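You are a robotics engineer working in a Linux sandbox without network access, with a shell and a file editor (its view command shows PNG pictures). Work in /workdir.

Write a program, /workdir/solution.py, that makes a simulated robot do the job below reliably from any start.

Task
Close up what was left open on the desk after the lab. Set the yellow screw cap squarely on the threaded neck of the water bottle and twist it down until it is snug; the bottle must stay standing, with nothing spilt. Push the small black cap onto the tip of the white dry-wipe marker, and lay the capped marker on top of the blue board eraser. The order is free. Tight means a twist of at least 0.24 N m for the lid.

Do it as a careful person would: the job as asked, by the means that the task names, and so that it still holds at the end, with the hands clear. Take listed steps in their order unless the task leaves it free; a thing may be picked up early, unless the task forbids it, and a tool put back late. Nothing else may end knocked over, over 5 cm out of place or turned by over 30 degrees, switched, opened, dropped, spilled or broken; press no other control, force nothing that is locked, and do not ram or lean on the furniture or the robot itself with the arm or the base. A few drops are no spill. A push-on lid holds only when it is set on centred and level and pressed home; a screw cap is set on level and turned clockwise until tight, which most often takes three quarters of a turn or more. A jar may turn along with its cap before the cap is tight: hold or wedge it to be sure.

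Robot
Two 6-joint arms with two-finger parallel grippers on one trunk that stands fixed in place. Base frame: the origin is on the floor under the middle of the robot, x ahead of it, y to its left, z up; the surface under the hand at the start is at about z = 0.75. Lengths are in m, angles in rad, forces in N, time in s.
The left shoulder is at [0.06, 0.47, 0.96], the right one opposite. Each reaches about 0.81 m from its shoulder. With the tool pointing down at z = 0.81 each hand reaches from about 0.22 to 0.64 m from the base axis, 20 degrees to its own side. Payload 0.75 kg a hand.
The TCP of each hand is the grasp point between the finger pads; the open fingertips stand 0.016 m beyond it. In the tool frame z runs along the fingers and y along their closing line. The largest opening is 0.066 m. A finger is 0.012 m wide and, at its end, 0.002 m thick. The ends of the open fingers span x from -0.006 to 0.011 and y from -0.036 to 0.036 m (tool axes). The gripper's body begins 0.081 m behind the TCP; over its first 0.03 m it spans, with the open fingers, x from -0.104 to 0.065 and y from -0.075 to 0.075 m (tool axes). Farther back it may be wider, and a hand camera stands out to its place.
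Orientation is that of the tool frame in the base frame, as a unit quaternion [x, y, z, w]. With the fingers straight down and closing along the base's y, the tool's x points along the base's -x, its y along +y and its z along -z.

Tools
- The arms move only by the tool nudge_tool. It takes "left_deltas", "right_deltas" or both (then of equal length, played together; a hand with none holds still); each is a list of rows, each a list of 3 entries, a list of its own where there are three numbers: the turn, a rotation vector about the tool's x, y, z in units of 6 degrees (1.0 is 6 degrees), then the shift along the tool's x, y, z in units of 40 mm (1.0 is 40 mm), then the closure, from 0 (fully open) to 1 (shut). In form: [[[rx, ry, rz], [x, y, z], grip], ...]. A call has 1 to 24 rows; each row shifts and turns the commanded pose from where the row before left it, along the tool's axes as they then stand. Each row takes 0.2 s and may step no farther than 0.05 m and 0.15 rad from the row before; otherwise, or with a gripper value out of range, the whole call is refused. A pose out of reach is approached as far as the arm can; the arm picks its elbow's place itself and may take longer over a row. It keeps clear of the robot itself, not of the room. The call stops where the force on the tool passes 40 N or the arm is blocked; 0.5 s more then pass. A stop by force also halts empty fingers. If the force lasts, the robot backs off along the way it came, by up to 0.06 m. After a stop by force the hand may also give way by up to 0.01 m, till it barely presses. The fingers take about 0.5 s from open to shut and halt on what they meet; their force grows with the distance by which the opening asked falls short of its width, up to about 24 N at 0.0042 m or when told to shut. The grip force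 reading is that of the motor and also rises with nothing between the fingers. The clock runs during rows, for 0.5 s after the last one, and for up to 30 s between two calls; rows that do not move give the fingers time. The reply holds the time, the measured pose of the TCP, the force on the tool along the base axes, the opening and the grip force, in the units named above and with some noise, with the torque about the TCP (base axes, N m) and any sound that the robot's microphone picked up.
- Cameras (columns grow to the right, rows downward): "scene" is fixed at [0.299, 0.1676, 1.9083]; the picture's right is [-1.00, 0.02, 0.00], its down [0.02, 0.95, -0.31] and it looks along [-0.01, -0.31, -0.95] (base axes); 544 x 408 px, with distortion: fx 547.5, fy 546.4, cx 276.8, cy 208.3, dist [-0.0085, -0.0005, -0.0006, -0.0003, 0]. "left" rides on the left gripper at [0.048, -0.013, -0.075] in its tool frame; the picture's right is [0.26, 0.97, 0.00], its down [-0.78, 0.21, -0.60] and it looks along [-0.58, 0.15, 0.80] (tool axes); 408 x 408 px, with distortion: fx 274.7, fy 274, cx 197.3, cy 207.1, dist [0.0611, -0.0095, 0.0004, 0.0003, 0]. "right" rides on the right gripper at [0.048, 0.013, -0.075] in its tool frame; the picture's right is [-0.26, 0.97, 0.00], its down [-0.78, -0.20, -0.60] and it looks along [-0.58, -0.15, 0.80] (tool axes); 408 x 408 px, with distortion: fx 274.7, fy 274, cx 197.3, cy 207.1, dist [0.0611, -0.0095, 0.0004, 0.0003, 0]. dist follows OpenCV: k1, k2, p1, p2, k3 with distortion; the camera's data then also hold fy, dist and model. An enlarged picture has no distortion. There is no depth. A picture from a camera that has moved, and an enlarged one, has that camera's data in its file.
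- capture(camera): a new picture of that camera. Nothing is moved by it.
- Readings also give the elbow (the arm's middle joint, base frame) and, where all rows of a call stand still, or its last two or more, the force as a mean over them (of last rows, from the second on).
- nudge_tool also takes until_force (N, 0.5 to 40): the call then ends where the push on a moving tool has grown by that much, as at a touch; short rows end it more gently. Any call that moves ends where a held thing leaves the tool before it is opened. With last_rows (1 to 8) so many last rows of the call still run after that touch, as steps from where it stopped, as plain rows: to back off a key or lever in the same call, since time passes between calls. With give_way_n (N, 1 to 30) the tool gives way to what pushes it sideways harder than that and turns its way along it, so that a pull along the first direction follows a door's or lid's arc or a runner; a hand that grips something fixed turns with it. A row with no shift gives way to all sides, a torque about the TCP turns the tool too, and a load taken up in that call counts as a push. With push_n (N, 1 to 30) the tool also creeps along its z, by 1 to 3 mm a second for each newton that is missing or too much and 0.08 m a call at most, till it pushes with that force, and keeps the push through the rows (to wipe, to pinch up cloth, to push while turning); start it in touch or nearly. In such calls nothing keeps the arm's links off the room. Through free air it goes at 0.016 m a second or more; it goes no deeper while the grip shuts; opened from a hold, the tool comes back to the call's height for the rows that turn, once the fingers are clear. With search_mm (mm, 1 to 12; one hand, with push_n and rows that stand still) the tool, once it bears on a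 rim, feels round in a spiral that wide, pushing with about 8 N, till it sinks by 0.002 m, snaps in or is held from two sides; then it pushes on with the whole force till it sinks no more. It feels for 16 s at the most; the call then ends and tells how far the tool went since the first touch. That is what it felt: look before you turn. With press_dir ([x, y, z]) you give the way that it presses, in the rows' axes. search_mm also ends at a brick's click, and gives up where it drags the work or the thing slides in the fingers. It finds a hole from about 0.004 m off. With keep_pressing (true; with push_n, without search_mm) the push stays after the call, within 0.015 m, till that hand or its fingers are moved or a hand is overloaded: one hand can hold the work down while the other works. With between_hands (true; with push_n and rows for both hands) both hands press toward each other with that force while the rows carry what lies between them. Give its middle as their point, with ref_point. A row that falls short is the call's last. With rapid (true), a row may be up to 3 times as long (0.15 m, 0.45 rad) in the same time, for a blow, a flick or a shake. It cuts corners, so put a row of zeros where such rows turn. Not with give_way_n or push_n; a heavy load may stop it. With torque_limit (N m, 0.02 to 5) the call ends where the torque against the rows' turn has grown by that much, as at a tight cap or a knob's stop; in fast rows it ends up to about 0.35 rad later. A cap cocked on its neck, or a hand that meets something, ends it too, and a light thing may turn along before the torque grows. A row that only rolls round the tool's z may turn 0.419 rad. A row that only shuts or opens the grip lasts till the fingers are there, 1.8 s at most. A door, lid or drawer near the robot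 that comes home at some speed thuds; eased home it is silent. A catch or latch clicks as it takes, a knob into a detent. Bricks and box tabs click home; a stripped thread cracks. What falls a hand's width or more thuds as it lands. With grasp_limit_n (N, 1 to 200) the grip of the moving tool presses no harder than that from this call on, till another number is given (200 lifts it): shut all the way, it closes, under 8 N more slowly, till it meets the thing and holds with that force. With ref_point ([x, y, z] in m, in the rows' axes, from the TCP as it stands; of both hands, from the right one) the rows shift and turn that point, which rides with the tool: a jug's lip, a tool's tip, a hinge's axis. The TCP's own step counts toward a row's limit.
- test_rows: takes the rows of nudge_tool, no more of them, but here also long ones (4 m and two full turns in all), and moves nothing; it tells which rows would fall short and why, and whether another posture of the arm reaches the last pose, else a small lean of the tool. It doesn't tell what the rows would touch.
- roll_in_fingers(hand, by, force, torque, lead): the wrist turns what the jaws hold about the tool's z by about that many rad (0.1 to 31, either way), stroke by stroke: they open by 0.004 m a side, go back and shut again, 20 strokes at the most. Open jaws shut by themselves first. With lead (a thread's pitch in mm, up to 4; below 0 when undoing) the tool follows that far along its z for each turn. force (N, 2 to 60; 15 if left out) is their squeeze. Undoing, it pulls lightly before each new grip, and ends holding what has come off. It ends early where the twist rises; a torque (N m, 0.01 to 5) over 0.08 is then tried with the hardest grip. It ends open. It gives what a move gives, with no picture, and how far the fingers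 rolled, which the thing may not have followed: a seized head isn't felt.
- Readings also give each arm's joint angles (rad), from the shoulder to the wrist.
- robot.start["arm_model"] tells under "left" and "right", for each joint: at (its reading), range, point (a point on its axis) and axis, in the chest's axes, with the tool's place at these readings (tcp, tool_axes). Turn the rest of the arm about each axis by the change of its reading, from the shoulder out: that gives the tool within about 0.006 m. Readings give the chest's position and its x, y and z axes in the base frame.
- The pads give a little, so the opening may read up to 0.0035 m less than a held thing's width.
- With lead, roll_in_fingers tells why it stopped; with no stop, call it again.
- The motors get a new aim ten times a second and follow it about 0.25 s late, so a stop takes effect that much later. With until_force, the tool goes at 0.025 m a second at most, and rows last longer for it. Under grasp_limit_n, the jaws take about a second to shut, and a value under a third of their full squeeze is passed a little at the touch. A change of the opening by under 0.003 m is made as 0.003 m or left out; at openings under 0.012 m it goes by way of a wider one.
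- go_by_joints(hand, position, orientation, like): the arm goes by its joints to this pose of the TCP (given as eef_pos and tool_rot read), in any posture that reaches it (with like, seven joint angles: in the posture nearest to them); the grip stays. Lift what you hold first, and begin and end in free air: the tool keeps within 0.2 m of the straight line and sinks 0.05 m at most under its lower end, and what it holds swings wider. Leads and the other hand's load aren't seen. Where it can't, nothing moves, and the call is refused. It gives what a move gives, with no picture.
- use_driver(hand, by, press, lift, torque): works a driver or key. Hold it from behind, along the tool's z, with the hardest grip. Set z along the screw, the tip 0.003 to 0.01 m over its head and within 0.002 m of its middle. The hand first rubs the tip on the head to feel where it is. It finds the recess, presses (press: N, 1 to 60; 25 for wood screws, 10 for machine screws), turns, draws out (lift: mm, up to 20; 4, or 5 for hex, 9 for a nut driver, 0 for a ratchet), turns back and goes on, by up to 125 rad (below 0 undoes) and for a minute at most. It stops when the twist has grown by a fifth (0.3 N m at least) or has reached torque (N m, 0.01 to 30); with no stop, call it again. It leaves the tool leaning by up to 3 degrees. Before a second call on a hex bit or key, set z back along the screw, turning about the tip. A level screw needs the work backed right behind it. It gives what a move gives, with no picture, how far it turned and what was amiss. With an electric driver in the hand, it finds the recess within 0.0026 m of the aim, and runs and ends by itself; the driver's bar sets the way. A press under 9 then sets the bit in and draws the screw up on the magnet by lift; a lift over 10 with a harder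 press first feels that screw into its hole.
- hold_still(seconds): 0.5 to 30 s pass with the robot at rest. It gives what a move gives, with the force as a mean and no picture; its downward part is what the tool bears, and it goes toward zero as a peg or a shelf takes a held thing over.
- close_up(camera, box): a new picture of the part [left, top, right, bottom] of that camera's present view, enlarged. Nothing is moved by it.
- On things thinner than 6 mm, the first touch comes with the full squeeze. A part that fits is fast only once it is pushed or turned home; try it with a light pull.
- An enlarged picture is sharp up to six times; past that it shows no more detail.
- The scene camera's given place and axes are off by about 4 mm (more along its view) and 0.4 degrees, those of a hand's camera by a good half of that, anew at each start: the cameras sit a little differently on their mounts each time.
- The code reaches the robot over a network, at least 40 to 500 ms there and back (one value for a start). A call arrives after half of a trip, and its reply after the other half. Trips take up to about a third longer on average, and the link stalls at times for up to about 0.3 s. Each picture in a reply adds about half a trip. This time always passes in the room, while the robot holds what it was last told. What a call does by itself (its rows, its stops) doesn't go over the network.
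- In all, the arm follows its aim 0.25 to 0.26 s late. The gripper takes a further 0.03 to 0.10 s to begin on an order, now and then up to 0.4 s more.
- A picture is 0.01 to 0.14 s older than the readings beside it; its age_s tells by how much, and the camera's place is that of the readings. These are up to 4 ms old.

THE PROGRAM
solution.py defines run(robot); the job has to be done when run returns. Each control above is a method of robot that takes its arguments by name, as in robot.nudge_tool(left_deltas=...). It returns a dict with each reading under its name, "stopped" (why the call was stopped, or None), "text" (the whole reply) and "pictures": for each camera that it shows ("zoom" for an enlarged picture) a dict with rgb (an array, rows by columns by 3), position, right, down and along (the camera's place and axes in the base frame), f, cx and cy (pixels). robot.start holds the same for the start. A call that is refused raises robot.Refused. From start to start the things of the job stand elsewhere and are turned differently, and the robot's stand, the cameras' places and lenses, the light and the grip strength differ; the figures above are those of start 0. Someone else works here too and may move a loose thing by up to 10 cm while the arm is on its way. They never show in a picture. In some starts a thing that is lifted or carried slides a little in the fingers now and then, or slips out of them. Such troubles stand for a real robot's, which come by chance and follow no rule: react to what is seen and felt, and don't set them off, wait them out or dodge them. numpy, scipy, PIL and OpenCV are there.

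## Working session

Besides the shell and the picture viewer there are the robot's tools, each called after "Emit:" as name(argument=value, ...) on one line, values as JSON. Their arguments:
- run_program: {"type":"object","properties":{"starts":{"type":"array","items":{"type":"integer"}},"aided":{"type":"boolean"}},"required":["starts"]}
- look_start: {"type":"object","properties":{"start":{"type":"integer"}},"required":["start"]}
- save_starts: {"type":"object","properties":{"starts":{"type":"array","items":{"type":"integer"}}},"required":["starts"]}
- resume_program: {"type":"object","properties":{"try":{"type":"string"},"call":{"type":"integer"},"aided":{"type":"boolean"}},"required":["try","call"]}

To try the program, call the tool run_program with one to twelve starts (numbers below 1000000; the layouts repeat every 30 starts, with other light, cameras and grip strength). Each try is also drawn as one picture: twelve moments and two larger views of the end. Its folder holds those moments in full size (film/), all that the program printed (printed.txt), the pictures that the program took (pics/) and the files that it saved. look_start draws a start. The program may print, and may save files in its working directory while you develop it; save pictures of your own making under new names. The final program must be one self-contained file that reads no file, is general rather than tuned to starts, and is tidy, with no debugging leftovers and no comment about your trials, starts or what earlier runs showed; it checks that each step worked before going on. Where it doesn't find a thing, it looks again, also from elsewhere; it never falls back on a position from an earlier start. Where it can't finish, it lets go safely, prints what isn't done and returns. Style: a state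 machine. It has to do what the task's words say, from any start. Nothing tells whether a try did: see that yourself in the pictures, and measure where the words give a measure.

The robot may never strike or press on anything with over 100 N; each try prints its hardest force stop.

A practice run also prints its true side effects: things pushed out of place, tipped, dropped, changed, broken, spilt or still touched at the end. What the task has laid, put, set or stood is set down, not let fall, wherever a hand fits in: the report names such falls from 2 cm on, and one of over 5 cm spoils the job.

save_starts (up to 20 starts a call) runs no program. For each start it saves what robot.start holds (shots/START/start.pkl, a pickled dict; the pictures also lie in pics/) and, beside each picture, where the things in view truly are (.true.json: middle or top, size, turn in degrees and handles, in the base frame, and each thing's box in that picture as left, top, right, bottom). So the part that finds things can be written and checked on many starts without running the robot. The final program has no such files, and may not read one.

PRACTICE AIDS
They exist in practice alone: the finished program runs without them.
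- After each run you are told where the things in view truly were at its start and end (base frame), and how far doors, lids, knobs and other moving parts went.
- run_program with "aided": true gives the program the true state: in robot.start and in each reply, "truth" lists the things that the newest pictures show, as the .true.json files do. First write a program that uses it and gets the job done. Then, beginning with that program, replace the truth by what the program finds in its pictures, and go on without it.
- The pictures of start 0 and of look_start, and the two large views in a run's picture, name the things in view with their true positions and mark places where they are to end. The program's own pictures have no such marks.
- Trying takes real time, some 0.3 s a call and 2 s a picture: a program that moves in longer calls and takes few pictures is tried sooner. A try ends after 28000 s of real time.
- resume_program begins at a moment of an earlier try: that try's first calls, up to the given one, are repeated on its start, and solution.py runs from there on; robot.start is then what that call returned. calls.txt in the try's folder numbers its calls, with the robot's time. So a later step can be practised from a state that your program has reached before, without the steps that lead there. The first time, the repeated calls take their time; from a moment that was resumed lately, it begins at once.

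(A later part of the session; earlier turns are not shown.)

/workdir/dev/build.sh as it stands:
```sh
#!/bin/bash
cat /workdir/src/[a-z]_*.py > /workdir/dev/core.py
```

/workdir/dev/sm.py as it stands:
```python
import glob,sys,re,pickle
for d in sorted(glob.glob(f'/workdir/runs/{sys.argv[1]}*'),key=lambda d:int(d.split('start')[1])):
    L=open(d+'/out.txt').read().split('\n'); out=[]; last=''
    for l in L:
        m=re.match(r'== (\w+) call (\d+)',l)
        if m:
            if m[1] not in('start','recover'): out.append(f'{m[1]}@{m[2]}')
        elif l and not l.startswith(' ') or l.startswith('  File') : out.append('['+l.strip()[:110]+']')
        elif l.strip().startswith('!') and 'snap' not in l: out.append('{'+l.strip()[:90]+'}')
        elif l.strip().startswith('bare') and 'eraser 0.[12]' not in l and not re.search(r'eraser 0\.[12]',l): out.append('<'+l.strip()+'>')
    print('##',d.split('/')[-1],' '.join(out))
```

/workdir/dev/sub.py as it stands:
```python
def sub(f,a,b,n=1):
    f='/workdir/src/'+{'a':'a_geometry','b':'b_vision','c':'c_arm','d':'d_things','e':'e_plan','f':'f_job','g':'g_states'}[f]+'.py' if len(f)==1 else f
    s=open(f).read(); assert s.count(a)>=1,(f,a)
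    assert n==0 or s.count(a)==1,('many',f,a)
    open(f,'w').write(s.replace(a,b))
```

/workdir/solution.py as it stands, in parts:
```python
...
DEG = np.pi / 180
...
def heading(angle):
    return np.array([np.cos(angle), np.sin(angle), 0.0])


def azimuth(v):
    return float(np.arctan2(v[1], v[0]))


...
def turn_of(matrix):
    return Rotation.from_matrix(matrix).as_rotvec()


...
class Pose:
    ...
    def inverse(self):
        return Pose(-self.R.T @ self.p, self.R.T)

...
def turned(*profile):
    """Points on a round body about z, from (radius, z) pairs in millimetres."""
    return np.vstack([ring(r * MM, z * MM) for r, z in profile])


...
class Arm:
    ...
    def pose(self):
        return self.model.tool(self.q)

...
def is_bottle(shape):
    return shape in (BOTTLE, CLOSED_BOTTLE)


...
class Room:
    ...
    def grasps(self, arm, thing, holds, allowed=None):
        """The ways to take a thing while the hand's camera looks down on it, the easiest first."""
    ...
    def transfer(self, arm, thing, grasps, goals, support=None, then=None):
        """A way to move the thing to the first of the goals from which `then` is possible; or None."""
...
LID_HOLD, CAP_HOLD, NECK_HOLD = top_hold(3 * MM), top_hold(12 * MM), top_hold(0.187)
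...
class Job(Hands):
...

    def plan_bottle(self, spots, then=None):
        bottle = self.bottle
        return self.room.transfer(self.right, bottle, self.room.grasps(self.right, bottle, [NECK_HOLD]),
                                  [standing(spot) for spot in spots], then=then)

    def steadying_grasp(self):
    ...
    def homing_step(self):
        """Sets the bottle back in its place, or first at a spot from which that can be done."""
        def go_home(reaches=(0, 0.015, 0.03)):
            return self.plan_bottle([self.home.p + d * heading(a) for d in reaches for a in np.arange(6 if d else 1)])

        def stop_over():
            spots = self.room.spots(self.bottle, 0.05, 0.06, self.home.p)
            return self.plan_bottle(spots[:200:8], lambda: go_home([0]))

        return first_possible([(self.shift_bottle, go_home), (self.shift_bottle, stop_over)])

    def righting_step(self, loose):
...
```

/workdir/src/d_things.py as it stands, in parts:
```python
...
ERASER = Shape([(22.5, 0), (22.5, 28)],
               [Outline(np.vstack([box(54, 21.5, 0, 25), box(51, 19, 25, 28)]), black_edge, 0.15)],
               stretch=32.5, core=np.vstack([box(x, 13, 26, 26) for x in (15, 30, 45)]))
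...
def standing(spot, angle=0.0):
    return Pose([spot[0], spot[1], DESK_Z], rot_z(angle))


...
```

View /workdir/runs/046_start513/film.png

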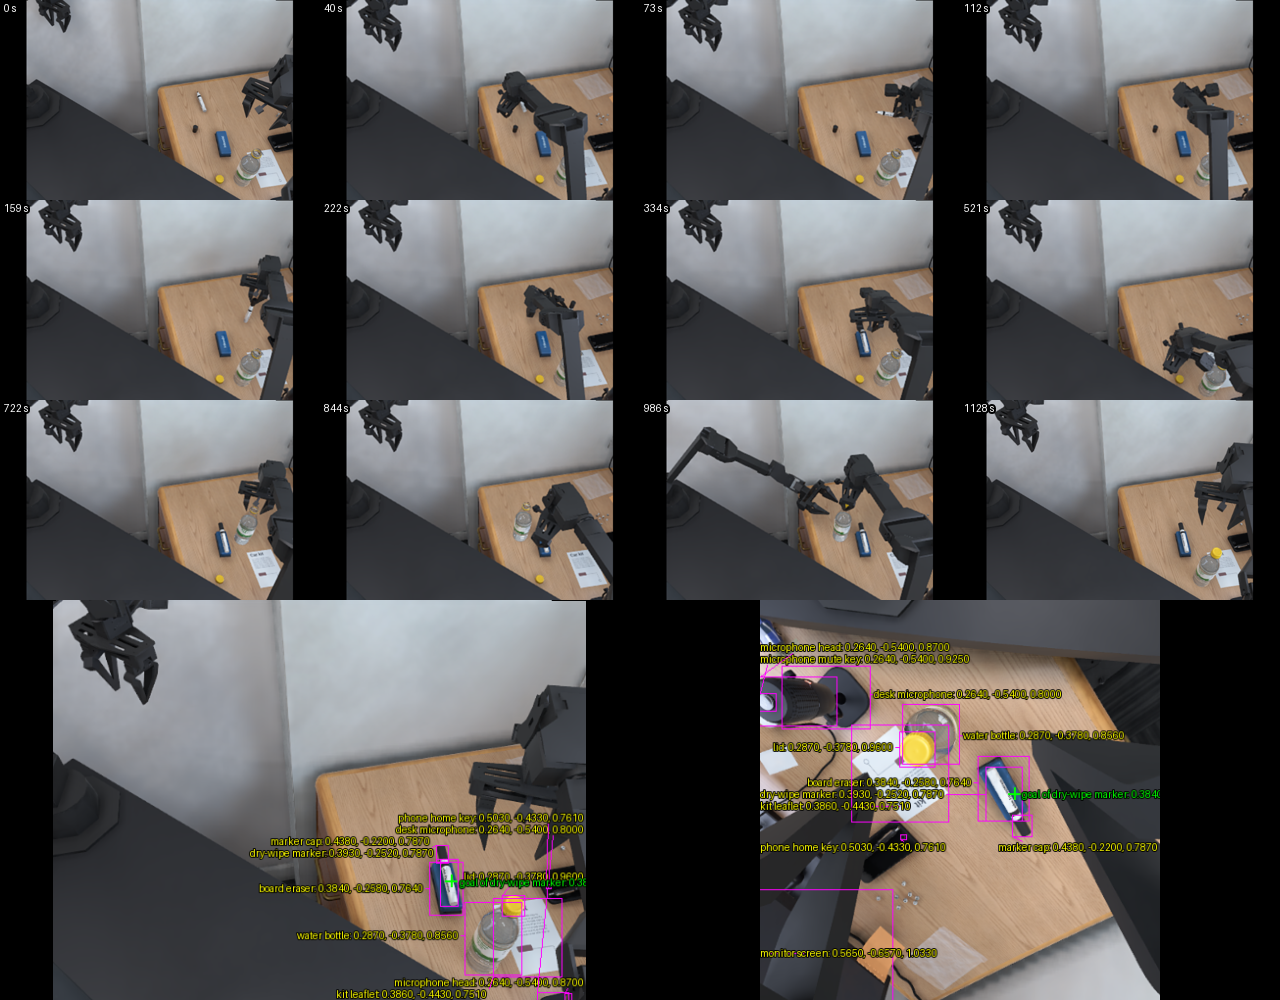

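```bash
cd /workdir && cat src/f_job.py
```

```text
# -------------------------------------------------------------------- skills

RIGHT_ASIDE = Pose([0.3, -0.6, 1.2], pointing(-30 * DEG))
LEFT_ASIDE = Pose([0.2, 0.3, 1.15], pointing(0))
LOOKOUTS = [[Pose(p, pointing(yaw * DEG, lean * DEG)) for *p, yaw, lean in poses] for poses in (
    [(0.27, -0.33, 1.12, 20, -15), (0.42, -0.34, 1.09, 120, -15), (0.38, -0.22, 1.08, 45, -8),
     (0.25, -0.18, 1.12, -40, -15)],
    [(0.24, -0.38, 1.17, 60, -10), (0.33, -0.4, 1.15, 0, -10), (0.43, -0.2, 1.06, -30, -10),
     (0.33, -0.14, 1.08, -90, -15)])]
BOTTLE_WEIGHT = 4.0
MOST_ALARMS = 2
ANY_SLIDE = np.r_[MM, 0.7 * MM, MM, 0.01, 0.06, 0.01, 4 * MM]
SLIDE_ACROSS = np.r_[3 * MM, 3 * MM, [1e-5] * 5]
SLIDE_DOWN = np.r_[0.3 * MM, 0.3 * MM, [1e-5] * 4, 20 * MM]


def centred(held):
    """The hold after the closing fingers have drawn the thing into their middle."""
    axis, spot = unit(held.axis * [1, 0, 1]), held.local(PADS)[2]
    return Pose((held.p + spot * held.axis) * [1, 0, 1] - spot * axis, frame(axis, held.R[:, 1]))


def fit_in_hand(view, shape, tool, held, spread):
    """Fits a thing that may have shifted between the pads, turned about them, and slid downward."""
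    def pose_of(x):
        return raised(tool @ Pose(PADS + x[:3], turn(x[3:6])) @ Pose(held.p - PADS, held.R), -x[6])

    return fit_outline([view], shape.parts, pose_of, spread, 6 * MM)


class Hands:
    """Looking at things, taking them and setting them down."""

    def __init__(self, robot):
        self.robot, self.desk, self.scene = robot, DeskMap(), View(robot.start["pictures"]["scene"])
        self.right, self.left = Arm(robot, "right", self.desk), Arm(robot, "left", self.desk)
        self.bottle = Thing("bottle", BOTTLE, is_yellow, 0.06)
        self.eraser = Thing("eraser", ERASER, is_blue, 0.2)
        self.lid = Thing("screw cap", LID, is_yellow, 0.25)
        self.marker = Thing("marker", MARKER, is_white, 0.3)
        self.cap = Thing("marker cap", CAP, is_black, 0.45)
        self.room = Room([self.bottle, self.eraser, self.lid, self.marker, self.cap])
        self.views, self.watchful = [], False
        self.carried = self.held = self.first_held = self.grip_width = self.taken_from = None

    def scene_box(self, points):
        pixels = self.scene.project(np.array(points))
        return np.maximum(pixels.min(0), 0), np.minimum(pixels.max(0), self.scene.size)

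    def scene_view(self, *window):
        return View(self.robot.close_up(camera="scene", box=[int(v) for v in window])["pictures"]["zoom"])

    def map_desk(self):
        """Takes the desk's grain from enlarged pictures of the scene camera."""
        low, high = self.scene_box([[x, y, DESK_Z] for x, y in (
            (0.17, -0.17), (0.51, 0.15), (0.78, -0.12), (0.5, -0.45), (0.17, -0.5))])
        size = np.array(self.scene.size)
        tile = size / 3
        lefts, tops = (np.clip(np.linspace(a, b - t, int(np.ceil((b - a) / (t - 8)))), 0, s - t)
                       for a, b, t, s in zip(low, high, tile, size))
        for left in lefts:
            for top in tops:
                self.desk.add(self.scene_view(left, top, left + tile[0], top + tile[1]))

    def watch_desk(self, view=None):
        """Checks in a view, by default one of the scene camera, that nobody has moved a thing."""
        if not self.watchful:
            return
        things = self.room.placed()
        if view is None:
            around = [thing.middle + 0.12 * heading(a) for thing in things for a in np.arange(4) * np.pi / 2]
            view = self.scene_view(*np.ravel(self.scene_box(around)))
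        if self.carried:
            view.hide(self.right.pose.place(self.load()), 3)
        for thing in things:
            if thing.alarms < MOST_ALARMS and thing.is_gone(without(view, set(things) - {thing})):
                before, thing.alarms = thing.pose, thing.alarms + 1
                thing.find([view])
                thing.pose = thing.pose or before
                raise Setback(f"the {thing.name} has been moved")

    def look_around(self):
        """Finds all things from above, from further places if one is missing."""
        self.views = []
        for lookouts in LOOKOUTS:
            for lookout in lookouts:
                self.travel(self.right, lookout)
                self.right.grip(FULL_OPENING)
                self.views.append(self.right.look())
            self.find_things()
            if not self.missing():
                break
        views = [without(view, self.room.placed()) for view in self.views]
        self.room.find_platform(views)
        self.room.map_bare_desk(views)

    def find_things(self):
        bottle, marker, views = self.bottle, self.marker, self.views
        bottle.find(views, CLOSED_BOTTLE)
        if bottle.pose is None or coverage(views, is_yellow, bottle.pose.place(turned((6, 216)))) < 0.6:
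            bottle.find(views, BOTTLE)
        views = [without(view, [] if bottle.pose is None else [bottle]) for view in views]
        self.eraser.find(views)
        marker.find(views, MARKER, CAPPED_MARKER)
        if marker.pose is not None:
            marker.shape = CAPPED_MARKER if darkness(views, marker.pose, 0.107) > 0.65 else MARKER
        for loose, is_off in ((self.lid, bottle.shape is BOTTLE), (self.cap, marker.shape is MARKER)):
            if is_off:
                loose.find(views)
            else:
                loose.pose = None

    def missing(self):
        put_on = {self.lid: self.bottle.shape is CLOSED_BOTTLE, self.cap: self.marker.shape is CAPPED_MARKER}
        return [thing for thing in self.room.things if thing.pose is None and not put_on.get(thing)]

    def load(self):
        """Points on what the right hand carries, in its tool frame."""
        return self.held.place(self.carried.shape.points) if self.carried else None

    def way(self, arm, goal, level=False):
        other, load = (self.left, self.load()) if arm is self.right else (self.right, None)
        self.room.mind(other, other.pose)
        legs = self.room.route(arm, arm.pose, goal, arm.opening, load, level=level)
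        if legs is None:
            raise Setback(f"no clear way for the {arm.side} arm")
        return legs

    def travel(self, arm, goal):
        for leg in self.way(arm, goal):
            arm.follow([arm.joints(pose) for pose in leg])
        self.watch_desk()

    def carry_low(self, goal):
        """Carries the bottle just clear of the desk, in short steps, watching whether it slides down."""
        arm, height = self.right, DESK_Z + lift_for(BOTTLE)
        stops = [arm.pose] + [pose for leg in self.way(arm, goal, level=True) for pose in leg]
        steps = [first.toward(second, share) for first, second in zip(stops, stops[1:]) for share in (0.5, 1)]
        for step in stops[:1] + steps:
            for _ in range(4):
                arm.follow([arm.joints(raised(step, height - (step @ self.held).p[2]))])
                if not self.sight_in_hand() or abs(self.held.p[2] - self.first_held.p[2]) > 4 * MM:
                    raise Setback("the bottle slides in the fingers")
                sag = height - (arm.pose @ self.held).p[2]
                arm.weight = np.clip(arm.weight + 0.2 * sag / MM, 0.1, 10)
                if sag < 5 * MM:
                    break
            else:
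                raise Setback("the bottle does not come clear of the desk")

    def close_view(self, shape, pose, margin):
        points = pose.place(np.vstack([part.body for part in shape.parts]))
        middle = (points.min(0) + points.max(0)) / 2
        return self.right.look(middle, 2 * (np.linalg.norm(points - middle, axis=1).max() + margin))

    def sight(self, thing, search=8 * MM):
        """Measures where a thing stands, close to where it is thought to be; gives the picture."""
        self.watch_desk(self.right.look())
        view = self.unblocked(self.close_view(thing.shape, thing.pose, search + 4 * MM), thing)
        fit = fit_resting([view], thing.shape, thing.pose, search)
        lacks_band = (thing is self.marker and not thing.upright and shows_band(view, fit.pose)
                      and band_contrast([view], fit.pose) < 0.25)
        if not fit.holds(0.18, 0.33) or lacks_band:
            raise Setback(f"the {thing.name} is not where it was")
        thing.pose = fit.pose
        return view

    def unblocked(self, view, thing):
        """The right camera's view, with the load and the things marked that stand in front of this one."""
        view = self.room.unblocked(view, thing)
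        if self.carried:
            view.hide((view.pose @ self.right.camera.inverse()).place(self.load()), int(1 + view.K[0, 0] / 120))
        return view

    def go_to_see(self, thing, stops):
        """Goes to that tool pose of those given which shows a thing best and nearest; tells whether any shows it."""
        arm, options = self.right, []
        for stop in stops:
            if self.room.clearance(arm, stop, arm.opening, self.load()) > 8 * MM:
                view = self.unblocked(arm.preview(stop), thing)
                share, distance = thing.share_in(view), np.linalg.norm(thing.middle - view.pose.p)
                if share > 0.35:
                    options.append((min(share, 0.8) - 2 * distance - 0.08 * effort(arm, arm.pose, stop), stop))
        if options:
            self.travel(arm, max(options, key=lambda option: option[0])[1])
        return bool(options)

    def examine(self, thing):
        """Goes to a place above a thing and looks how it stands; of a cap, also where its mouth and clip are."""
        top = flat(thing.middle) + thing.pose.place(thing.shape.points)[:, 2].max() * UP
        is_cap = thing.shape in (CAP, LID)
        stops = [Pose(top + height * UP - back * heading(yaw), pointing(yaw))
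                 for height, back in ((0.07, 0.04), (0.15, 0.04), (0.25, 0.04), (0.07, 0.07), (0.12, 0.11))
                 for yaw in np.arange(0, 2 * np.pi, np.pi / 6)]
        if is_cap:
            stops = [stop for stop in stops
                     if abs(end_on(thing.shape, thing.pose, stop.place(self.right.camera.p))) > 0.48]
        self.go_to_see(thing, stops)
        view = self.sight(thing)
        if is_cap:
            thing.pose = fit_resting([view], thing.shape, by_mouth(view, thing.shape, thing.pose), 6 * MM).pose
        if thing is self.cap and thing.upright:
            thing.pose = by_clip(view, thing.pose)

    def still_holds(self):
        return abs(self.right.opening - self.grip_width) < 4 * MM

    def check_hold(self):
        if not self.still_holds():
            raise Setback(f"the {self.carried.name} has slipped out of the fingers")

    def sight_in_hand(self, spread=None):
        """Measures how the carried thing sits in the fingers; tells whether it could be made out.

        The eraser's foam is squashed out of shape there.
        """
        self.check_hold()
        if self.carried is self.eraser:
            return False
        if spread is None:
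            spread = SLIDE_DOWN if self.carried is self.bottle else ANY_SLIDE
        shape, tool = self.carried.shape, self.right.pose
        view = self.close_view(shape, tool @ self.held, 10 * MM)
        for slide in (0, 5 * MM, 10 * MM, 15 * MM):
            guess = tool.inverse() @ (tool @ self.held).moved(-slide * UP)
            fit = fit_in_hand(view, shape, tool, guess, spread)
            if fit.holds(0.25, 0.7 if slide else 0.5):
                self.held = tool.inverse() @ fit.pose
                return True
        return False

    def close_on(self, arm, thing, grasp):
        """Brings the open fingers the last way around a thing and shuts them."""
        tool = tool_for(thing.pose, grasp.held, grasp.tool.R[:, 1])
        arm.move(backed(tool, 4 * MM), 0.01)
        arm.settle(tool, 0.7 * MM)
        limit, squash = (LIGHT_GRIP, 8 * MM) if thing is self.eraser else (FULL_GRIP, 0)
        arm.grip(0, limit)
        if abs(arm.opening + squash - width_in(thing.shape, grasp.held)) > 6.5 * MM:
            raise Setback(f"the fingers did not close on the {thing.name} as expected")

    def seize(self, thing, grasp):
        """Takes hold of a thing with the right hand, looking at it on the way."""
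        arm, opening = self.right, opening_for(thing.shape, grasp.held)
        for distance in (0.1, BACK_OFF):
            stop = backed(tool_for(thing.pose, grasp.held, grasp.tool.R[:, 1]), distance)
            if distance == BACK_OFF or self.room.clearance(arm, stop, opening) > 4 * MM:
                arm.grip(opening)
                self.travel(arm, stop)
                self.sight(thing)
        self.close_on(arm, thing, grasp)
        self.carried, self.held, self.grip_width = thing, centred(arm.pose.inverse() @ thing.pose), arm.opening
        self.taken_from, thing.pose = thing.pose, None

    def take(self, thing, grasp):
        arm = self.right
        self.seize(thing, grasp)
        if thing is self.bottle:
            self.sight_in_hand(SLIDE_ACROSS)
            arm.weight = BOTTLE_WEIGHT
        self.first_held = self.held
        arm.move(raised(arm.pose, lift_for(thing.shape)), 0.01)
        if not self.sight_in_hand() and thing is self.bottle:
            raise Setback("the bottle slides in the fingers")

    def let_go(self):
        """Opens the fingers and draws them back."""
        arm, shape = self.right, self.carried.shape
        self.carried, arm.weight = None, 0.0
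        arm.grip(opening_for(shape, self.held))
        arm.move(backed(arm.pose), 0.01)

    def put(self, goal, closing, support=None):
        """Carries the thing to a goal pose, on the desk or on a support, and sets it down there."""
        arm, thing, lift = self.right, self.carried, lift_for(self.carried.shape)
        if support is not None:
            on_support, over = support.pose.inverse() @ goal, tool_for(goal, self.held, closing)
            aside = np.linspace(-0.1, 0.1, 5)
            if self.go_to_see(support, [over.moved([x, y, z]) for x in aside for y in aside for z in (lift, 0.1)]):
                self.sight(support)
            goal = support.pose @ on_support
        self.travel(arm, raised(tool_for(goal, self.held, closing), lift))
        self.watch_desk(arm.look())
        self.sight_in_hand()
        tool = tool_for(goal, self.held, closing)
        if self.room.clearance(arm, tool, arm.opening, None, support, arm.joints(tool)) < -4 * MM:
            raise Setback(f"the {thing.name} has slid too far in the fingers")
        arm.hover(tool, 4 * MM, 0.8 * MM, self.held.p if goal.axis[2] > 0.9 else PADS)
        for _ in range(3):
            if arm.pose.p[2] > tool.p[2] - MM:
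                arm.dip(arm.pose.p[2] - tool.p[2] + 2 * MM)
        self.check_hold()
        thing.pose = Pose(goal.p + flat((arm.pose @ self.held).p - goal.p), goal.R)
        self.let_go()

    def put_back(self):
        """Sets the carried thing down where it was taken, or at the nearest place where the hand can."""
        arm, thing, origin = self.right, self.carried, self.taken_from
        self.draw_clear(UP)
        goals, spots = [origin], self.room.spots(thing, thing.shape.length / 2 + 0.02, 0, arm.pose.p)[:40:2]
        for spot in spots:
            goals += ([lying(thing.shape, spot, a) for a in np.arange(0, 2 * np.pi, np.pi / 4)]
                      if thing is self.marker else [Pose(origin.p + flat(spot - origin.p), origin.R)])
        for goal in goals:
            tools = [tool for tool in tools_for(goal, self.held)
                     if self.room.ease(arm, thing, self.held, tool) is not None]
            if tools:
                return self.put(goal, min(tools, key=lambda tool: effort(arm, arm.pose, tool)).R[:, 1])
        lowest = arm.pose.place(np.vstack([self.load(), hand_shape(round(arm.opening / MM))[0]]))[:, 2].min()
        middle = (arm.pose @ self.held).place(UP * thing.shape.length / 2)
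        self.travel(arm, arm.pose.moved(flat([*spots, origin.p][0] - middle) + UP * (DESK_Z + 0.012 - lowest)))
        return self.set_down_here()

    def set_down_here(self):
        """Lowers the carried thing as it hangs, in short steps that end on the desk, and lets go."""
        arm = self.right
        for _ in range(4):
            arm.dip(5 * MM)
        arm.weight = 0.0
        arm.relax()
        self.let_go()

    def draw_clear(self, direction):
        """Draws the right hand a little that way if it or its load is close to anything."""
        arm = self.right
        if self.room.clearance(arm, arm.pose, arm.opening, self.load(), q=arm.q) < 0:
            with suppress(Setback):
                arm.move(arm.pose.moved(0.03 * direction), 0.008)

    def height_over(self, base):
        return (self.right.pose @ self.held).p[2] - base.pose.p[2]

    def mate(self, base, closing, top, rim, depth):
        """Lowers the carried cap over its base, again and again until it sinks so deep past the rim.

        Where it comes to rest on the rim instead, that height tells how far it truly is from the camera.
        """
        arm = self.right

        def tool_at(height, aside=0.0):
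            return tool_for(base.pose.moved(UP * height + aside), self.held, closing)

        def sinks(start, end, within, aside=0.0):
            arm.hover(tool_at(start - MM, aside), 5 * MM, within, self.held.p)
            for _ in range(5):
                before = self.height_over(base)
                arm.dip(min(before - end + 5 * MM, 7 * MM))
                self.check_hold()
                if not end < self.height_over(base) < before - 0.8 * MM:
                    break
            return self.height_over(base) < end

        self.travel(arm, tool_at(top + 0.03))
        self.sight(base)
        for attempt in range(4):
            arm.move(tool_at(top + 0.012), 0.006)
            if not self.sight_in_hand():
                raise Setback(f"the {self.carried.name} sits badly in the fingers")
            self.sight(base, search=4 * MM)
            if top > rim and not sinks(top, top - 2.5 * MM, 0.8 * MM):
                continue
            for index in range(5):
                aside = heading(2.4 * index + attempt) * (index > 1) * (0.7 + 0.3 * attempt) * MM
                if sinks(rim, rim - depth + 0.7 * MM * attempt, 0.45 * MM, aside):
                    return
                if index == 0:
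                    sight_line, error = self.held.p - arm.camera.p, self.height_over(base) - rim
                    self.held = self.held.moved(sight_line / sight_line[2] * np.clip(error, -4 * MM, 4 * MM))
        raise Setback(f"the {self.carried.name} did not go onto the {base.name}")
```

```bash
cd /workdir && cat src/e_plan.py
```

```text
# ------------------------------------------------------------------ planning

PADS = np.array([3.5, 0.0, 11.0]) * MM
BACK_OFF = 0.04
PLATFORM_TOP = 0.834


def hold(angle, spot, depth):
    """A thing's pose in the tool frame: its axis at `angle` from the fingers', the pads `spot` along it."""
    axes = rot_y(angle)
    return Pose([PADS[0], 0, depth] - spot * axes[:, 2], axes)


def top_hold(tips):
    """A hold from straight above, with the fingertips so high over the thing's foot."""
    return hold(np.pi, tips, FINGERTIP)


def side_holds(shape, degrees, spots):
    """Holds across a round thing that keep the fingertips off the desk while it lies."""
    reach = min(shape.radius, 9.5 * MM) - 2 * MM
    return [hold(a, spot, FINGERTIP - (reach - 5 * MM * abs(np.cos(a))) / abs(np.sin(a)))
            for a in np.array(degrees) * DEG for spot in spots]


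def width_in(shape, held):
    """How wide the thing is between the pads."""
    return 2 * np.interp(held.local(PADS)[2], shape.heights, shape.radii)


def opening_for(shape, held):
    return min(width_in(shape, held) + 0.016, FULL_OPENING)


def is_bottle(shape):
    return shape in (BOTTLE, CLOSED_BOTTLE)


def lift_for(shape):
    return 0.009 if is_bottle(shape) else 0.045


def tool_for(pose, held, closing):
    """The tool pose that has a round thing at `pose`, with the fingers closing about along `closing`."""
    return Pose(pose.p, frame(pose.axis, closing)) @ Pose(held.p, frame(held.axis, [0, 1, 0])).inverse()


def tools_for(pose, held):
    if abs(pose.axis[2]) > 0.9:
        lines = [heading(a) for a in np.arange(0, 2 * np.pi, np.pi / 12)]
    else:
        lines = [pose.R[:, 0], -pose.R[:, 0]]
    return [tool for tool in (tool_for(pose, held, line) for line in lines) if tool.axis[2] < -0.1]


def backed(tool, distance=BACK_OFF):
    return tool.moved(-distance * tool.axis)


def raised(tool, distance):
    return tool.moved(distance * UP)


Grasp = namedtuple("Grasp", "held tool ease")
Transfer = namedtuple("Transfer", "thing grasp goal tool support")


class Room:
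    """What stands where, and which poses and ways of the arms keep clear of it."""

    def __init__(self, things):
        self.things = things
        self.bare, self.platform_edge = None, 0.19
        self.other_arm = None
        self.patience, self.last_detour = 0, []
        self.random = np.random.default_rng(0)

    @contextmanager
    def supposing(self, thing, pose):
        actual, thing.pose = thing.pose, pose
        try:
            yield
        finally:
            thing.pose = actual

    def without(self, thing, question):
        """The answer to a question if the thing were not there."""
        with self.supposing(thing, None):
            return question()

    def mind(self, arm, tool):
        """Takes the arm that does not move, at this tool pose, as an obstacle."""
        points = arm.bulk(joints_for(arm.shoulder, tool), tool, FULL_OPENING)[0]
        skin = points[-10:, None] + 0.04 * np.vstack([np.eye(3), -np.eye(3)])
        self.other_arm = cKDTree(np.vstack([points, skin.reshape(-1, 3)]))

    def placed(self):
        return [thing for thing in self.things if thing.pose is not None]

    def support_of(self, thing):
        """What a thing lies on, if that is not the desk."""
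        is_raised = thing.lies and thing.middle[2] > DESK_Z + ERASER.length
        return next((other for other in self.placed() if is_raised and other.shape is ERASER), None)

    def unblocked(self, view, thing):
        """The view, with the other things marked that stand in front of this one."""
        def distance(other):
            return np.linalg.norm(other.middle - view.pose.p)

        return without(view, [other for other in self.placed()
                              if other is not self.support_of(thing) and distance(other) < distance(thing)])

    def find_platform(self, views):
        """Measures where the edge of the robot's own platform lies on the desk map."""
        rim = Outline(box(30, 130, 0, 0), grey_edge, 0.06,
                      lambda points, eye: (points[:, 0] > 0.0299) & (np.abs(points[:, 1]) < 0.129))
        fit = fit_outline(views, [rim], lambda x: Pose([0.147 + x[0], -0.34, PLATFORM_TOP]), [0.05], 0.02)
        if fit.holds(0.1, 0.6):
            self.platform_edge = fit.pose.p[0] + 0.034

    def map_bare_desk(self, views):
        """Notes for each place how far the bare desk top reaches around it; the job's things don't count."""
        bare = Grid.votes(views, lambda rgb, wood: is_wood(rgb), DESK_Z) > 0.4
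        for thing in self.placed():
            bare |= (thing.gap(Grid.points(DESK_Z + 5 * MM)) < 0.012).reshape(bare.shape)
        bare = shrink(grow(bare, 7), 7)
        self.bare = cv2.distanceTransform(bare.astype(np.uint8), cv2.DIST_L2, 5) * Grid.CELL

    def spots(self, thing, needed, ample, near):
        """Places on the desk with `needed` room around them; roomy ones (up to `ample`) and near ones first."""
        points = Grid.points(DESK_Z + 5 * MM).reshape(*Grid.SIZE[::-1], 3)[::8, ::8].reshape(-1, 3)
        with self.supposing(thing, None):
            room = np.minimum(Grid.read(self.bare, points), self.gap(points, arms=False))
        merit = np.minimum(room, ample) - 0.1 * np.linalg.norm(near[:2] - points[:, :2], axis=1)
        return [points[k] for k in np.argsort(-merit) if room[k] >= needed]

    def nearby_places(self, thing, home, reach):
        """Poses on the bare desk within `reach` of a home pose, those farthest from the other things first."""
        places = []
        for pose in (home.moved(share * reach * heading(a)) for share in (0.6, 1) for a in np.arange(12) * np.pi / 6):
            with self.supposing(thing, pose):
                points = pose.place(thing.shape.points)
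                room = min(thing.gap(other.pose.place(other.shape.points)).min()
                           for other in self.placed() if other is not thing)
            if room > 0.01 and Grid.read(self.bare, points).min() > 0:
                places.append((room, pose))
        return [pose for _, pose in sorted(places, key=lambda place: -place[0])]

    def gap(self, points, support=None, arms=True):
        """The distance of points from the things, the robot's platform, and the rim of the working space."""
        x, y, z = points.T
        gaps = [corner_gap(x - self.platform_edge, z - PLATFORM_TOP), corner_gap(y + 0.495, z - 0.94),
                np.minimum(0.67 - x - y, 1.14 - x + y) / np.sqrt(2)]
        gaps += [thing.gap(points) for thing in self.placed() if thing is not support]
        if arms and self.other_arm is not None:
            gaps.append(self.other_arm.query(points, distance_upper_bound=0.09)[0] - 0.012)
        return np.min(gaps, 0)

    @staticmethod
    def posture(arm, tool):
        """Joint angles for a tool pose if the arm takes it with ease, else None."""
        q = joints_for(arm.shoulder, tool)
        if q is None or np.any(q < JOINT_LOW + 0.14) or np.any(q > JOINT_HIGH - 0.14):
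            return None
        return q if q[2] > 0.86 and q[4] > 0.26 and abs(q[3]) < 2.45 else None

    def clearance(self, arm, tool, opening, load=None, support=None, q=None):
        """How much more room than needed the arm and its load (points in the tool frame) have."""
        q = self.posture(arm, tool) if q is None else q
        if q is None:
            return -1.0
        points, beside, above = arm.bulk(q, tool, opening)
        low = points[:, 2] - DESK_Z if support is None else np.minimum(points[:, 2] - DESK_Z, support.gap(points))
        spare, headroom = np.min(self.gap(points, support) - beside), np.min(low - above)
        if load is not None:
            carried = tool.place(load)
            spare = min(spare, np.min(self.gap(carried, support)) - 5 * MM)
            headroom = min(headroom, carried[:, 2].min() - DESK_Z + 3 * MM)
            if Grid.read(self.bare, carried.mean(0))[0] <= 0:
                headroom = min(headroom, -2 * MM)
        return spare if headroom >= 0 else min(spare, headroom)

    def ease(self, arm, thing, held, tool, support=None, taking=False):
        """How well the hand can leave the thing, or take it, at this tool pose; None if it cannot."""
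        q, opening = self.posture(arm, tool), opening_for(thing.shape, held)
        if q is None:
            return None
        with self.supposing(thing, tool @ held):
            if any(self.clearance(arm, backed(tool, d), opening, None, support) < 0 for d in (0, 0.02, BACK_OFF)):
                return None
        load = None if taking else held.place(thing.shape.points)
        with self.supposing(thing, None):
            spare = min(self.clearance(arm, raised(tool, d), opening, load, support)
                        for d in (0, lift_for(thing.shape)))
        if spare < 0:
            return None
        return min(spare, 0.02) / 0.02 + min(q[4], 0.7) + min(q[2], 1.1) - 0.1 * abs(q[3]) - 0.03 * abs(q[5])

    def grasps(self, arm, thing, holds, allowed=None):
        """The ways to take a thing while the hand's camera looks down on it, the easiest first."""
        found = []
        for rank, held in enumerate(holds):
            squarely = [tool_for(thing.pose, held, side * thing.pose.R[:, 1]) for side in (1, -1)]
            for tool in squarely if thing.shape is ERASER else tools_for(thing.pose, held):
                if (tool @ arm.camera).axis[2] < -0.3 and (allowed is None or allowed(tool)):
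                    ease = self.ease(arm, thing, held, tool, self.support_of(thing), taking=True)
                    if ease is not None:
                        found.append(Grasp(held, tool, ease - 0.03 * rank))
        return sorted(found, key=lambda grasp: -grasp.ease)

    def transfer(self, arm, thing, grasps, goals, support=None, then=None):
        """A way to move the thing to the first of the goals from which `then` is possible; or None."""
        lift = lift_for(thing.shape)
        for goal in goals if grasps else []:
            self.patience -= 1
            if self.patience < 0:
                break
            options = []
            for grasp, tool in self.pairings(thing, grasps, goal):
                ease = self.ease(arm, thing, grasp.held, tool, support)
                if ease is not None:
                    options.append((grasp.ease + ease - 0.1 * effort(arm, grasp.tool, tool), grasp, tool))
            with self.supposing(thing, goal):
                if not options or (then is not None and not then()):
                    continue
            for _, grasp, tool in sorted(options, key=lambda option: -option[0])[:3]:
                with self.supposing(thing, None):
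                    if self.route(arm, raised(grasp.tool, lift), raised(tool, lift), width_in(thing.shape, grasp.held),
                                  grasp.held.place(thing.shape.points), 120, is_bottle(thing.shape)):
                        return Transfer(thing, grasp, goal, tool, support)
        return None

    @staticmethod
    def pairings(thing, grasps, goal):
        """Grasps, each with a tool pose that has the thing at the goal. Bottle and eraser are never turned."""
        if is_bottle(thing.shape) or thing.shape is ERASER:
            return [(grasp, grasp.tool.moved(goal.p - thing.pose.p)) for grasp in grasps[:6]]
        return [(grasp, tool) for grasp in grasps[:14] for tool in tools_for(goal, grasp.held)]

    def is_clear(self, arm, legs, start, goal, opening, load, margin):
        """Whether a way is clear; the margin is reached only at some distance from its ends."""
        poses = [pose for leg in legs for pose in leg]
        slack = min(0.0, self.clearance(arm, start, opening, load, q=joints_for(arm.shoulder, start)))
        for index in self.random.permutation(len(poses)):
            pose = poses[index]
            q = joints_for(arm.shoulder, pose)
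            if q is None or q[2] < 0.78 or q[4] < 0.2 or np.any(q < JOINT_LOW + 0.1) or np.any(q > JOINT_HIGH - 0.1):
                return False
            gone, left = (np.linalg.norm(pose.gap_to(end) * [1, 1, 1, 0.1, 0.1, 0.1]) for end in (start, goal))
            if self.clearance(arm, pose, opening, load, q=q) < min(margin, 0.2 * left, 0.2 * gone + slack) - 1e-4:
                return False
        return True

    def detours(self, arm, start, goal, tries, level):
        """Lists of waypoints, from plain and low ones to wide and, unless `level`, high ones.

        Level ways are narrow and hard to find, so the last one found is tried again, there and back.
        """
        direct = leg_between(arm, start, goal)
        top = max(start.p[2], goal.p[2])
        yield []
        for attempt in range(tries if direct else 0):
            wide, high = 0.02 + 0.002 * (attempt % 55), 0 if level else 0.003 * max(0, min(attempt - 40, 100))
            if level and self.last_detour and attempt % 200 < 2:
                points = [raised(pose, top - pose.p[2]) for pose in self.last_detour[::-1 if attempt % 2 else 1]]
            elif attempt % 4 == 0 and top + high > min(start.p[2], goal.p[2]) + 0.02:
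                points = [raised(end, top + high - end.p[2]) for end in (start, goal)]
                points = [pose.moved(flat(arm.shoulder - pose.p) * self.random.uniform(0, wide)) for pose in points]
            else:
                picks = sorted(self.random.integers(len(direct), size=1 + attempt % 2))
                points = [direct[k].moved(flat(self.random.normal(0, wide, 3)) + UP * self.random.uniform(
                    0, top + high - direct[k].p[2] + 1e-6), UP * self.random.normal(0, 6 * wide)) for k in picks]
            yield points

    def route(self, arm, start, goal, opening, load=None, tries=800, level=False):
        """A clear way between two tool poses as a list of legs, or None."""
        for attempt, points in enumerate(self.detours(arm, start, goal, tries, level)):
            stops = [start, *points, goal]
            legs = [leg_between(arm, first, second) for first, second in zip(stops, stops[1:])]
            if all(legs) and self.is_clear(arm, legs, start, goal, opening, load, 8 * MM if attempt < 200 else 2 * MM):
                self.last_detour = points if level else self.last_detour
                return legs
        return None


def effort(arm, first, second):
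    return np.abs(joints_for(arm.shoulder, first) - joints_for(arm.shoulder, second)).sum()


def leg_between(arm, first, second):
    """Tool poses on a straight line, turned as they are when the joints go evenly."""
    q0, q1 = joints_for(arm.shoulder, first), joints_for(arm.shoulder, second)
    if q0 is None or q1 is None:
        return []
    count = int(max(np.linalg.norm(second.p - first.p) / 0.025, np.linalg.norm(q1 - q0) / 0.13)) + 1
    return [Pose(first.p + t * (second.p - first.p), chain(arm.shoulder, q0 + t * (q1 - q0))[0].R)
            for t in np.arange(1, count + 1) / count]
```

```bash
cd /workdir && grep -n -A22 "^def standing\|^def fit_resting" src/d_things.py | head -80; cat dev/sub.py; cat dev/devsol.sh; cat dev/drop.py
```

```text
139:def standing(spot, angle=0.0):
140-    return Pose([spot[0], spot[1], DESK_Z], rot_z(angle))
141-
142-
143-def lying(shape, spot, angle, level=DESK_Z):
144-    """The pose on its side, with the middle over `spot` and the axis toward `angle`."""
145-    middle = np.array([spot[0], spot[1], level + shape.radius])
146-    return Pose(middle - heading(angle) * shape.length / 2, frame(heading(angle), UP))
147-
148-
149-def reversed_pose(shape, pose):
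150-    """The pose that fills the same place with the ends changed over."""
151-    return pose @ Pose(UP * shape.length, rot_y(np.pi))
152-
153-
154:def fit_resting(views, shape, guess, search):
155-    """Fits a thing that may have been shifted and turned on what it rests on."""
156-    middle = guess.place(UP * shape.length / 2)
157-    round_top = abs(guess.axis[2]) > 0.9 and not shape.stretch
158-
159-    def pose_of(x):
160-        return Pose(middle + [x[0], x[1], 0], rot_z(x[2])) @ Pose(guess.p - middle, guess.R)
161-
162-    return fit_outline(views, shape.parts, pose_of, np.array([search, search, 1e-4 if round_top else 0.1]), search)
163-
164-
165-# ------------------------------------------------------------ finding things
166-
167-def is_yellow(rgb, wood):
168-    r, g, b = channels(rgb)
169-    return ((g - (r + b) / 2 - 2 * np.maximum(g - r, 0)) / (r + 20) - 0.025) / 0.06
170-
171-
172-def is_blue(rgb, wood):
173-    return (-redness(rgb) - 0.08) / 0.08
174-
175-
176-def is_black(rgb, wood):
def sub(f,a,b,n=1):
    f='/workdir/src/'+{'a':'a_geometry','b':'b_vision','c':'c_arm','d':'d_things','e':'e_plan','f':'f_job','g':'g_states'}[f]+'.py' if len(f)==1 else f
    s=open(f).read(); assert s.count(a)>=1,(f,a)
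    assert n==0 or s.count(a)==1,('many',f,a)
    open(f,'w').write(s.replace(a,b))
#!/bin/bash
bash /workdir/dev/build.sh; printf "import sys; sys.path.insert(0,'/workdir/dev')\nfrom h import *\nrun=harness(Verbose,steps=90)\n" > /workdir/solution.py
from h import *
class Dropper(Verbose):
    rng=None; drops=0; RATE={'marker':0.3,'marker cap':0.6,'screw cap':0.6}; MOST=3
    def take(self,thing,grasp):
        if self.rng is None: self.rng=np.random.default_rng(int(self.scene.rgb.sum())%100000); self.dropped=[]
        super().take(thing,grasp)
        self.will_drop=len(self.dropped)<self.MOST and thing.name not in self.dropped and self.rng.random()<self.RATE.get(thing.name,0)
    def travel(self,arm,goal):
        if arm is self.right and self.carried and getattr(self,'will_drop',False):
            self.will_drop=False; self.dropped.append(self.carried.name)
            poses=[p for leg in self.way(arm,goal) for p in leg]
            arm.follow([arm.joints(p) for p in poses[:1+self.rng.integers(len(poses))]])
            print('DROP',self.carried.name,((arm.pose@self.held).p*1e3).round().tolist())
            arm.grip(arm.opening+0.012); arm.grip(0); tr(self.robot,cam='scene')
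            raise Setback('dropped on purpose')
        super().travel(arm,goal)
```

```bash
cd /workdir && cmp solution.py dev/final_044.py && echo "solution = final_044"; grep -n "bottle_turn" src/*.py; grep -n -B2 -A32 "def find" src/d_things.py | sed -n 1,70p
```

```text
solution = final_044
86-        self.pose, self.alarms = None, 0
87-
88:    def find(self, views, *shapes):
89-        """Takes the pose and the shape that match the views best; the pose is None if none does."""
90-        matches = [(self.least_merit, self.shape, None)]
91-        for shape in shapes or [self.shape]:
92-            for score, guess in guesses(shape, views) + [(0.6, self.pose)] * (self.pose is not None):
93-                fit = fit_resting(views, shape, guess, 5 * MM)
94-                matches.append((score * fit.agreed, shape, fit.pose))
95-        _, self.shape, self.pose = max(matches, key=lambda match: match[0])
96-
97-    def gap(self, points):
98-        return self.shape.gap(self.pose.local(points))
99-
100-    def share_in(self, view):
101-        """The share of its outline that a view shows."""
102-        edges = np.vstack([part.edges(view, self.pose)[0] for part in self.shape.parts])
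103-        return view.shows(self.pose.place(edges)).mean()
104-
105-    def bareness(self, view):
106-        """The share of the thing's place at which the view shows bare wood instead."""
107-        points = self.pose.place(self.shape.core)
108-        colours = view.colours(points)
109-        return np.mean(view.shows(points) & is_wood(colours[None])[0] & (self.colour(colours, view.wood) < 0.2))
110-
111-    def is_gone(self, view):
112-        return self.bareness(view) > (0.4 if self.shape is ERASER else 0.97)
113-
114-    @property
115-    def middle(self):
116-        return self.pose.place(UP * self.shape.length / 2)
117-
118-    @property
119-    def upright(self):
120-        return self.pose.axis[2] > 0.9
```

```bash
cd /workdir && cp -r src src_bak_046 && cd dev && python - <<'E'
from sub import sub
sub('f',"self.views, self.watchful = [], False\n","self.views, self.watchful, self.bottle_turn = [], False, 0.0\n")
sub('f',"""        arm, shape = self.right, self.carried.shape
        self.carried, arm.weight = None, 0.0
""","""        arm, shape = self.right, self.carried.shape
        if self.carried is self.bottle:
            self.bottle_turn += turn_of((arm.pose @ self.held).R @ self.taken_from.R.T)[2]
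        self.carried, arm.weight = None, 0.0
""")
sub('e','''        """Grasps, each with a tool pose that has the thing at the goal. Bottle and eraser are never turned."""
        if is_bottle(thing.shape) or thing.shape is ERASER:
''','''        """Grasps, each with a tool pose that has the thing at the goal. Only the marker and the caps turn freely."""
        if is_bottle(thing.shape):
            return [(grasp, goal @ thing.pose.inverse() @ grasp.tool) for grasp in grasps[:6]]
        if thing.shape is ERASER:
''')
sub('g','''    def plan_bottle(self, spots, then=None):
        bottle = self.bottle
        return self.room.transfer(self.right, bottle, self.room.grasps(self.right, bottle, [NECK_HOLD]),
                                  [standing(spot) for spot in spots], then=then)
''','''    def plan_bottle(self, spots, then=None, turns=(0,)):
        bottle = self.bottle
        goals = [standing(spot, azimuth(bottle.pose.R[:, 0]) + angle) for angle in turns for spot in spots]
        return self.room.transfer(self.right, bottle, self.room.grasps(self.right, bottle, [NECK_HOLD]),
                                  goals, then=then)
''')
sub('g','''        """Sets the bottle back in its place, or first at a spot from which that can be done."""
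        def go_home(reaches=(0, 0.015, 0.03)):
            return self.plan_bottle([self.home.p + d * heading(a) for d in reaches for a in np.arange(6 if d else 1)])
''','''        """Sets the bottle back in its place, or first at a spot from which that can be done.

        Where it was set down on the way and has turned, as much of that is undone as the hand can.
        """
        turns = np.linspace(0, -self.bottle_turn, 1 + int(abs(self.bottle_turn) / (12 * DEG)))[::-1]

        def go_home(reaches=(0, 0.015, 0.03)):
            spots = [self.home.p + d * heading(a) for d in reaches for a in np.arange(6 if d else 1)]
            return self.plan_bottle(spots, turns=turns)
''')
E
bash build.sh; python lint.py; grep -n "guesses" -A28 ../src/d_things.py | sed -n '/def guesses/,$p' | head -50
cat > /workdir/dev/turner.py <<'E'
from h import *
class Turner(Verbose):
    def let_go(self):
        b=self.carried is self.bottle; super().let_go()
        if b: print('TURN believed %.1f'%(self.bottle_turn/DEG),'true yaw',self.robot.T['water bottle']['yaw'],self.robot.T['water bottle']['call']==self.robot.n)
class Twister(Turner):
    """sets the bottle down turned on its first carry"""
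    done=False
    def plan_bottle(self,spots,then=None,turns=(0,)):
        if self.home is None:
            a=1 if int(self.scene.rgb.sum())%2 else -1
            return super().plan_bottle(spots[:30],then,(a*45*DEG,-a*45*DEG)) or super().plan_bottle(spots,then)
        return super().plan_bottle(spots,then,turns)
E
printf "import sys; sys.path.insert(0,'/workdir/dev')\nfrom turner import *\nrun=harness(Turner,steps=90)\n" > /workdir/solution.py
```

```text
once: ['__matmul__']
never read: []
beside_clip {'eye'}
is_yellow {'wood'}
is_blue {'wood'}
263:def guesses(shape, views):
264-    """Poses at which the views show the colour of a thing with this shape in its size, each with a score."""
265-    length, width = shape.length / MM, 2 * shape.radius / MM
266-
267-    def peaks(colour, height, *patch):
268-        return Grid.peaks(Grid.votes(views, colour, DESK_Z + height * MM), *patch)
269-
270-    def upright(*sought):
271-        return [(score, standing(spot, angle)) for score, spot, angle in peaks(*sought)]
272-
273-    if shape is ERASER:
274-        return upright(is_blue, 22, 106, 43)
275-    if shape is BOTTLE:
276-        return upright(is_yellow, 199, 0, 33, 25)
277-    if shape is CLOSED_BOTTLE:
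278-        return upright(is_yellow, 211, 0, 32)
279-    if shape in (LID, CAP):
280-        colour = is_yellow if shape is LID else is_black
281-        found = upright(colour, length / 2, 0, width)
282-        if shape is LID:
283-            found += [(score, reversed_pose(shape, pose)) for score, pose in found]
284-        return found + [(score, lying(shape, spot, angle))
285-                        for score, spot, angle in peaks(colour, width / 2, length, width)]
286-    found = upright(is_white, 100, 0, width) if shape is MARKER else upright(is_black, 122, 0, 19)
287-    for level in (DESK_Z, DESK_Z + ERASER.length):
288-        for score, spot, angle in peaks(is_white, (level - DESK_Z) / MM + width / 2, 83, width):
289-            for way in (angle, angle + np.pi):
290-                pose = lying(shape, spot + heading(way)[:2] * (shape.length / 2 - 0.0415), way, level)
291-                band = max(band_contrast(views, pose.moved(slip * MM * pose.axis)) for slip in (-4, -2, 0, 2, 4))
```

Emit:
run_program(starts=[513], aided=true)

```text
start 513: the program ran to its end; ended at 1364 s after 962 calls; force stops 0; side effects: none; picture: runs/047_start513/film.png
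truly, at the start (base frame, m): dry-wipe marker middle [0.541, -0.073, 0.758], turned -45.0 degrees; board eraser middle [0.385, -0.257, 0.764], turned 37.0 degrees; water bottle middle [0.289, -0.38, 0.856], turned -81.0 degrees; microphone head middle [0.264, -0.54, 0.87], turned to -0.0 degrees (shut 0.0, open 35.0); lid middle [0.24, -0.311, 0.756], turned -45.0 degrees; kit leaflet middle [0.386, -0.443, 0.751], its own corners [[0.296, -0.453, 0.75], [0.366, -0.531, 0.751], [0.476, -0.432, 0.75], [0.406, -0.354, 0.75]], 100% lying open; desk microphone middle [0.264, -0.54, 0.8], turned -45.0 degrees; marker cap middle [0.383, -0.128, 0.767], turned -45.0 degrees; phone home key middle [0.503, -0.433, 0.761], slid to -0.0 (shut 0.0, open 0.002); monitor screen middle [0.565, -0.657, 1.033], turned to -0.0 degrees (shut 0.0, open 15.0); microphone cord middle [0.398, -0.617, 0.781]; pen middle [0.534, -0.489, 0.765], turned -42.0 degrees
truly, at the end (base frame, m): dry-wipe marker middle [0.392, -0.252, 0.787], turned -53.0 degrees; board eraser middle [0.384, -0.257, 0.764], turned 37.0 degrees; water bottle middle [0.29, -0.38, 0.856], turned -84.0 degrees; lid middle [0.29, -0.38, 0.96], turned 74.0 degrees; microphone mute key middle [0.264, -0.54, 0.925], slid to -0.0 (shut 0.0, open 0.002); microphone head middle [0.264, -0.54, 0.87], turned to -0.0 degrees (shut 0.0, open 35.0); marker cap middle [0.438, -0.22, 0.787], turned -53.0 degrees; kit leaflet middle [0.386, -0.443, 0.751], its own corners [[0.296, -0.453, 0.75], [0.366, -0.531, 0.751], [0.476, -0.432, 0.75], [0.406, -0.354, 0.75]], 100% lying open; desk microphone middle [0.264, -0.54, 0.8], turned -45.0 degrees; phone home key middle [0.503, -0.433, 0.761], slid to -0.0 (shut 0.0, open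 0.002); monitor screen middle [0.565, -0.657, 1.033], turned to -0.0 degrees (shut 0.0, open 15.0)
truly, parts that move: microphone head turns from 0 (shut) to 35 (open) degrees: -0 at the start, -0 to -0 on the way, -0 at the end; phone home key slides from 0 (shut) to 2 (open) mm: -0 at the start, -0 to -0 on the way, -0 at the end; monitor screen turns from 0 (shut) to 15 (open) degrees: -0 at the start, -0 to -0 on the way, -0 at the end; top left desk drawer slides from 0 (shut) to 400 (open) mm: 0 at the start, 0 to 0 on the way, 0 at the end; blue car rear right wheel turns from 0 (shut) to 360 (open) degrees: 2.1 at the start, 2.1 to 2.1 on the way, 2.1 at the end; middle left desk drawer slides from 0 (shut) to 400 (open) mm: 0 at the start, 0 to 0 on the way, 0 at the end; microphone mute key slides from 0 (shut) to 2 (open) mm: -0 at the start, -0 to -0 on the way, -0 at the end
```

```bash
cd /workdir/dev && python sm.py 047; grep -h "TURN" ../runs/047_*/out.txt
```

```text
## 047_start513 survey@6 lay_down@20 stand_up@60 set_cap_on@98 press_cap@145 lay_down@170 lay_on_eraser@205 shift_bottle@250 [TURN believed 0.2 true yaw -81.0 True] [decide: there is no room to go on] survey@300 [decide: there is no room to go on] survey@312 shift_bottle@323 [TURN believed 0.2 true yaw -81.0 True] shift_bottle@381 [TURN believed -0.1 true yaw -82.0 True] [decide: there is no room to go on] survey@433 [decide: there is no room to go on] survey@445 shift_bottle@456 [TURN believed -0.2 true yaw -82.0 True] shift_bottle@513 [TURN believed -0.4 true yaw -82.0 True] shift_bottle@581 [TURN believed -0.4 true yaw -86.0 True] steady_bottle@714 set_lid_on@737 screw_lid@781 shift_bottle@825 [TURN believed -0.6 true yaw -84.0 True] survey@952 finish@961 end@962
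TURN believed 0.2 true yaw -81.0 True
TURN believed 0.2 true yaw -81.0 True
TURN believed -0.1 true yaw -82.0 True
TURN believed -0.2 true yaw -82.0 True
TURN believed -0.4 true yaw -82.0 True
TURN believed -0.4 true yaw -86.0 True
TURN believed -0.6 true yaw -84.0 True
```

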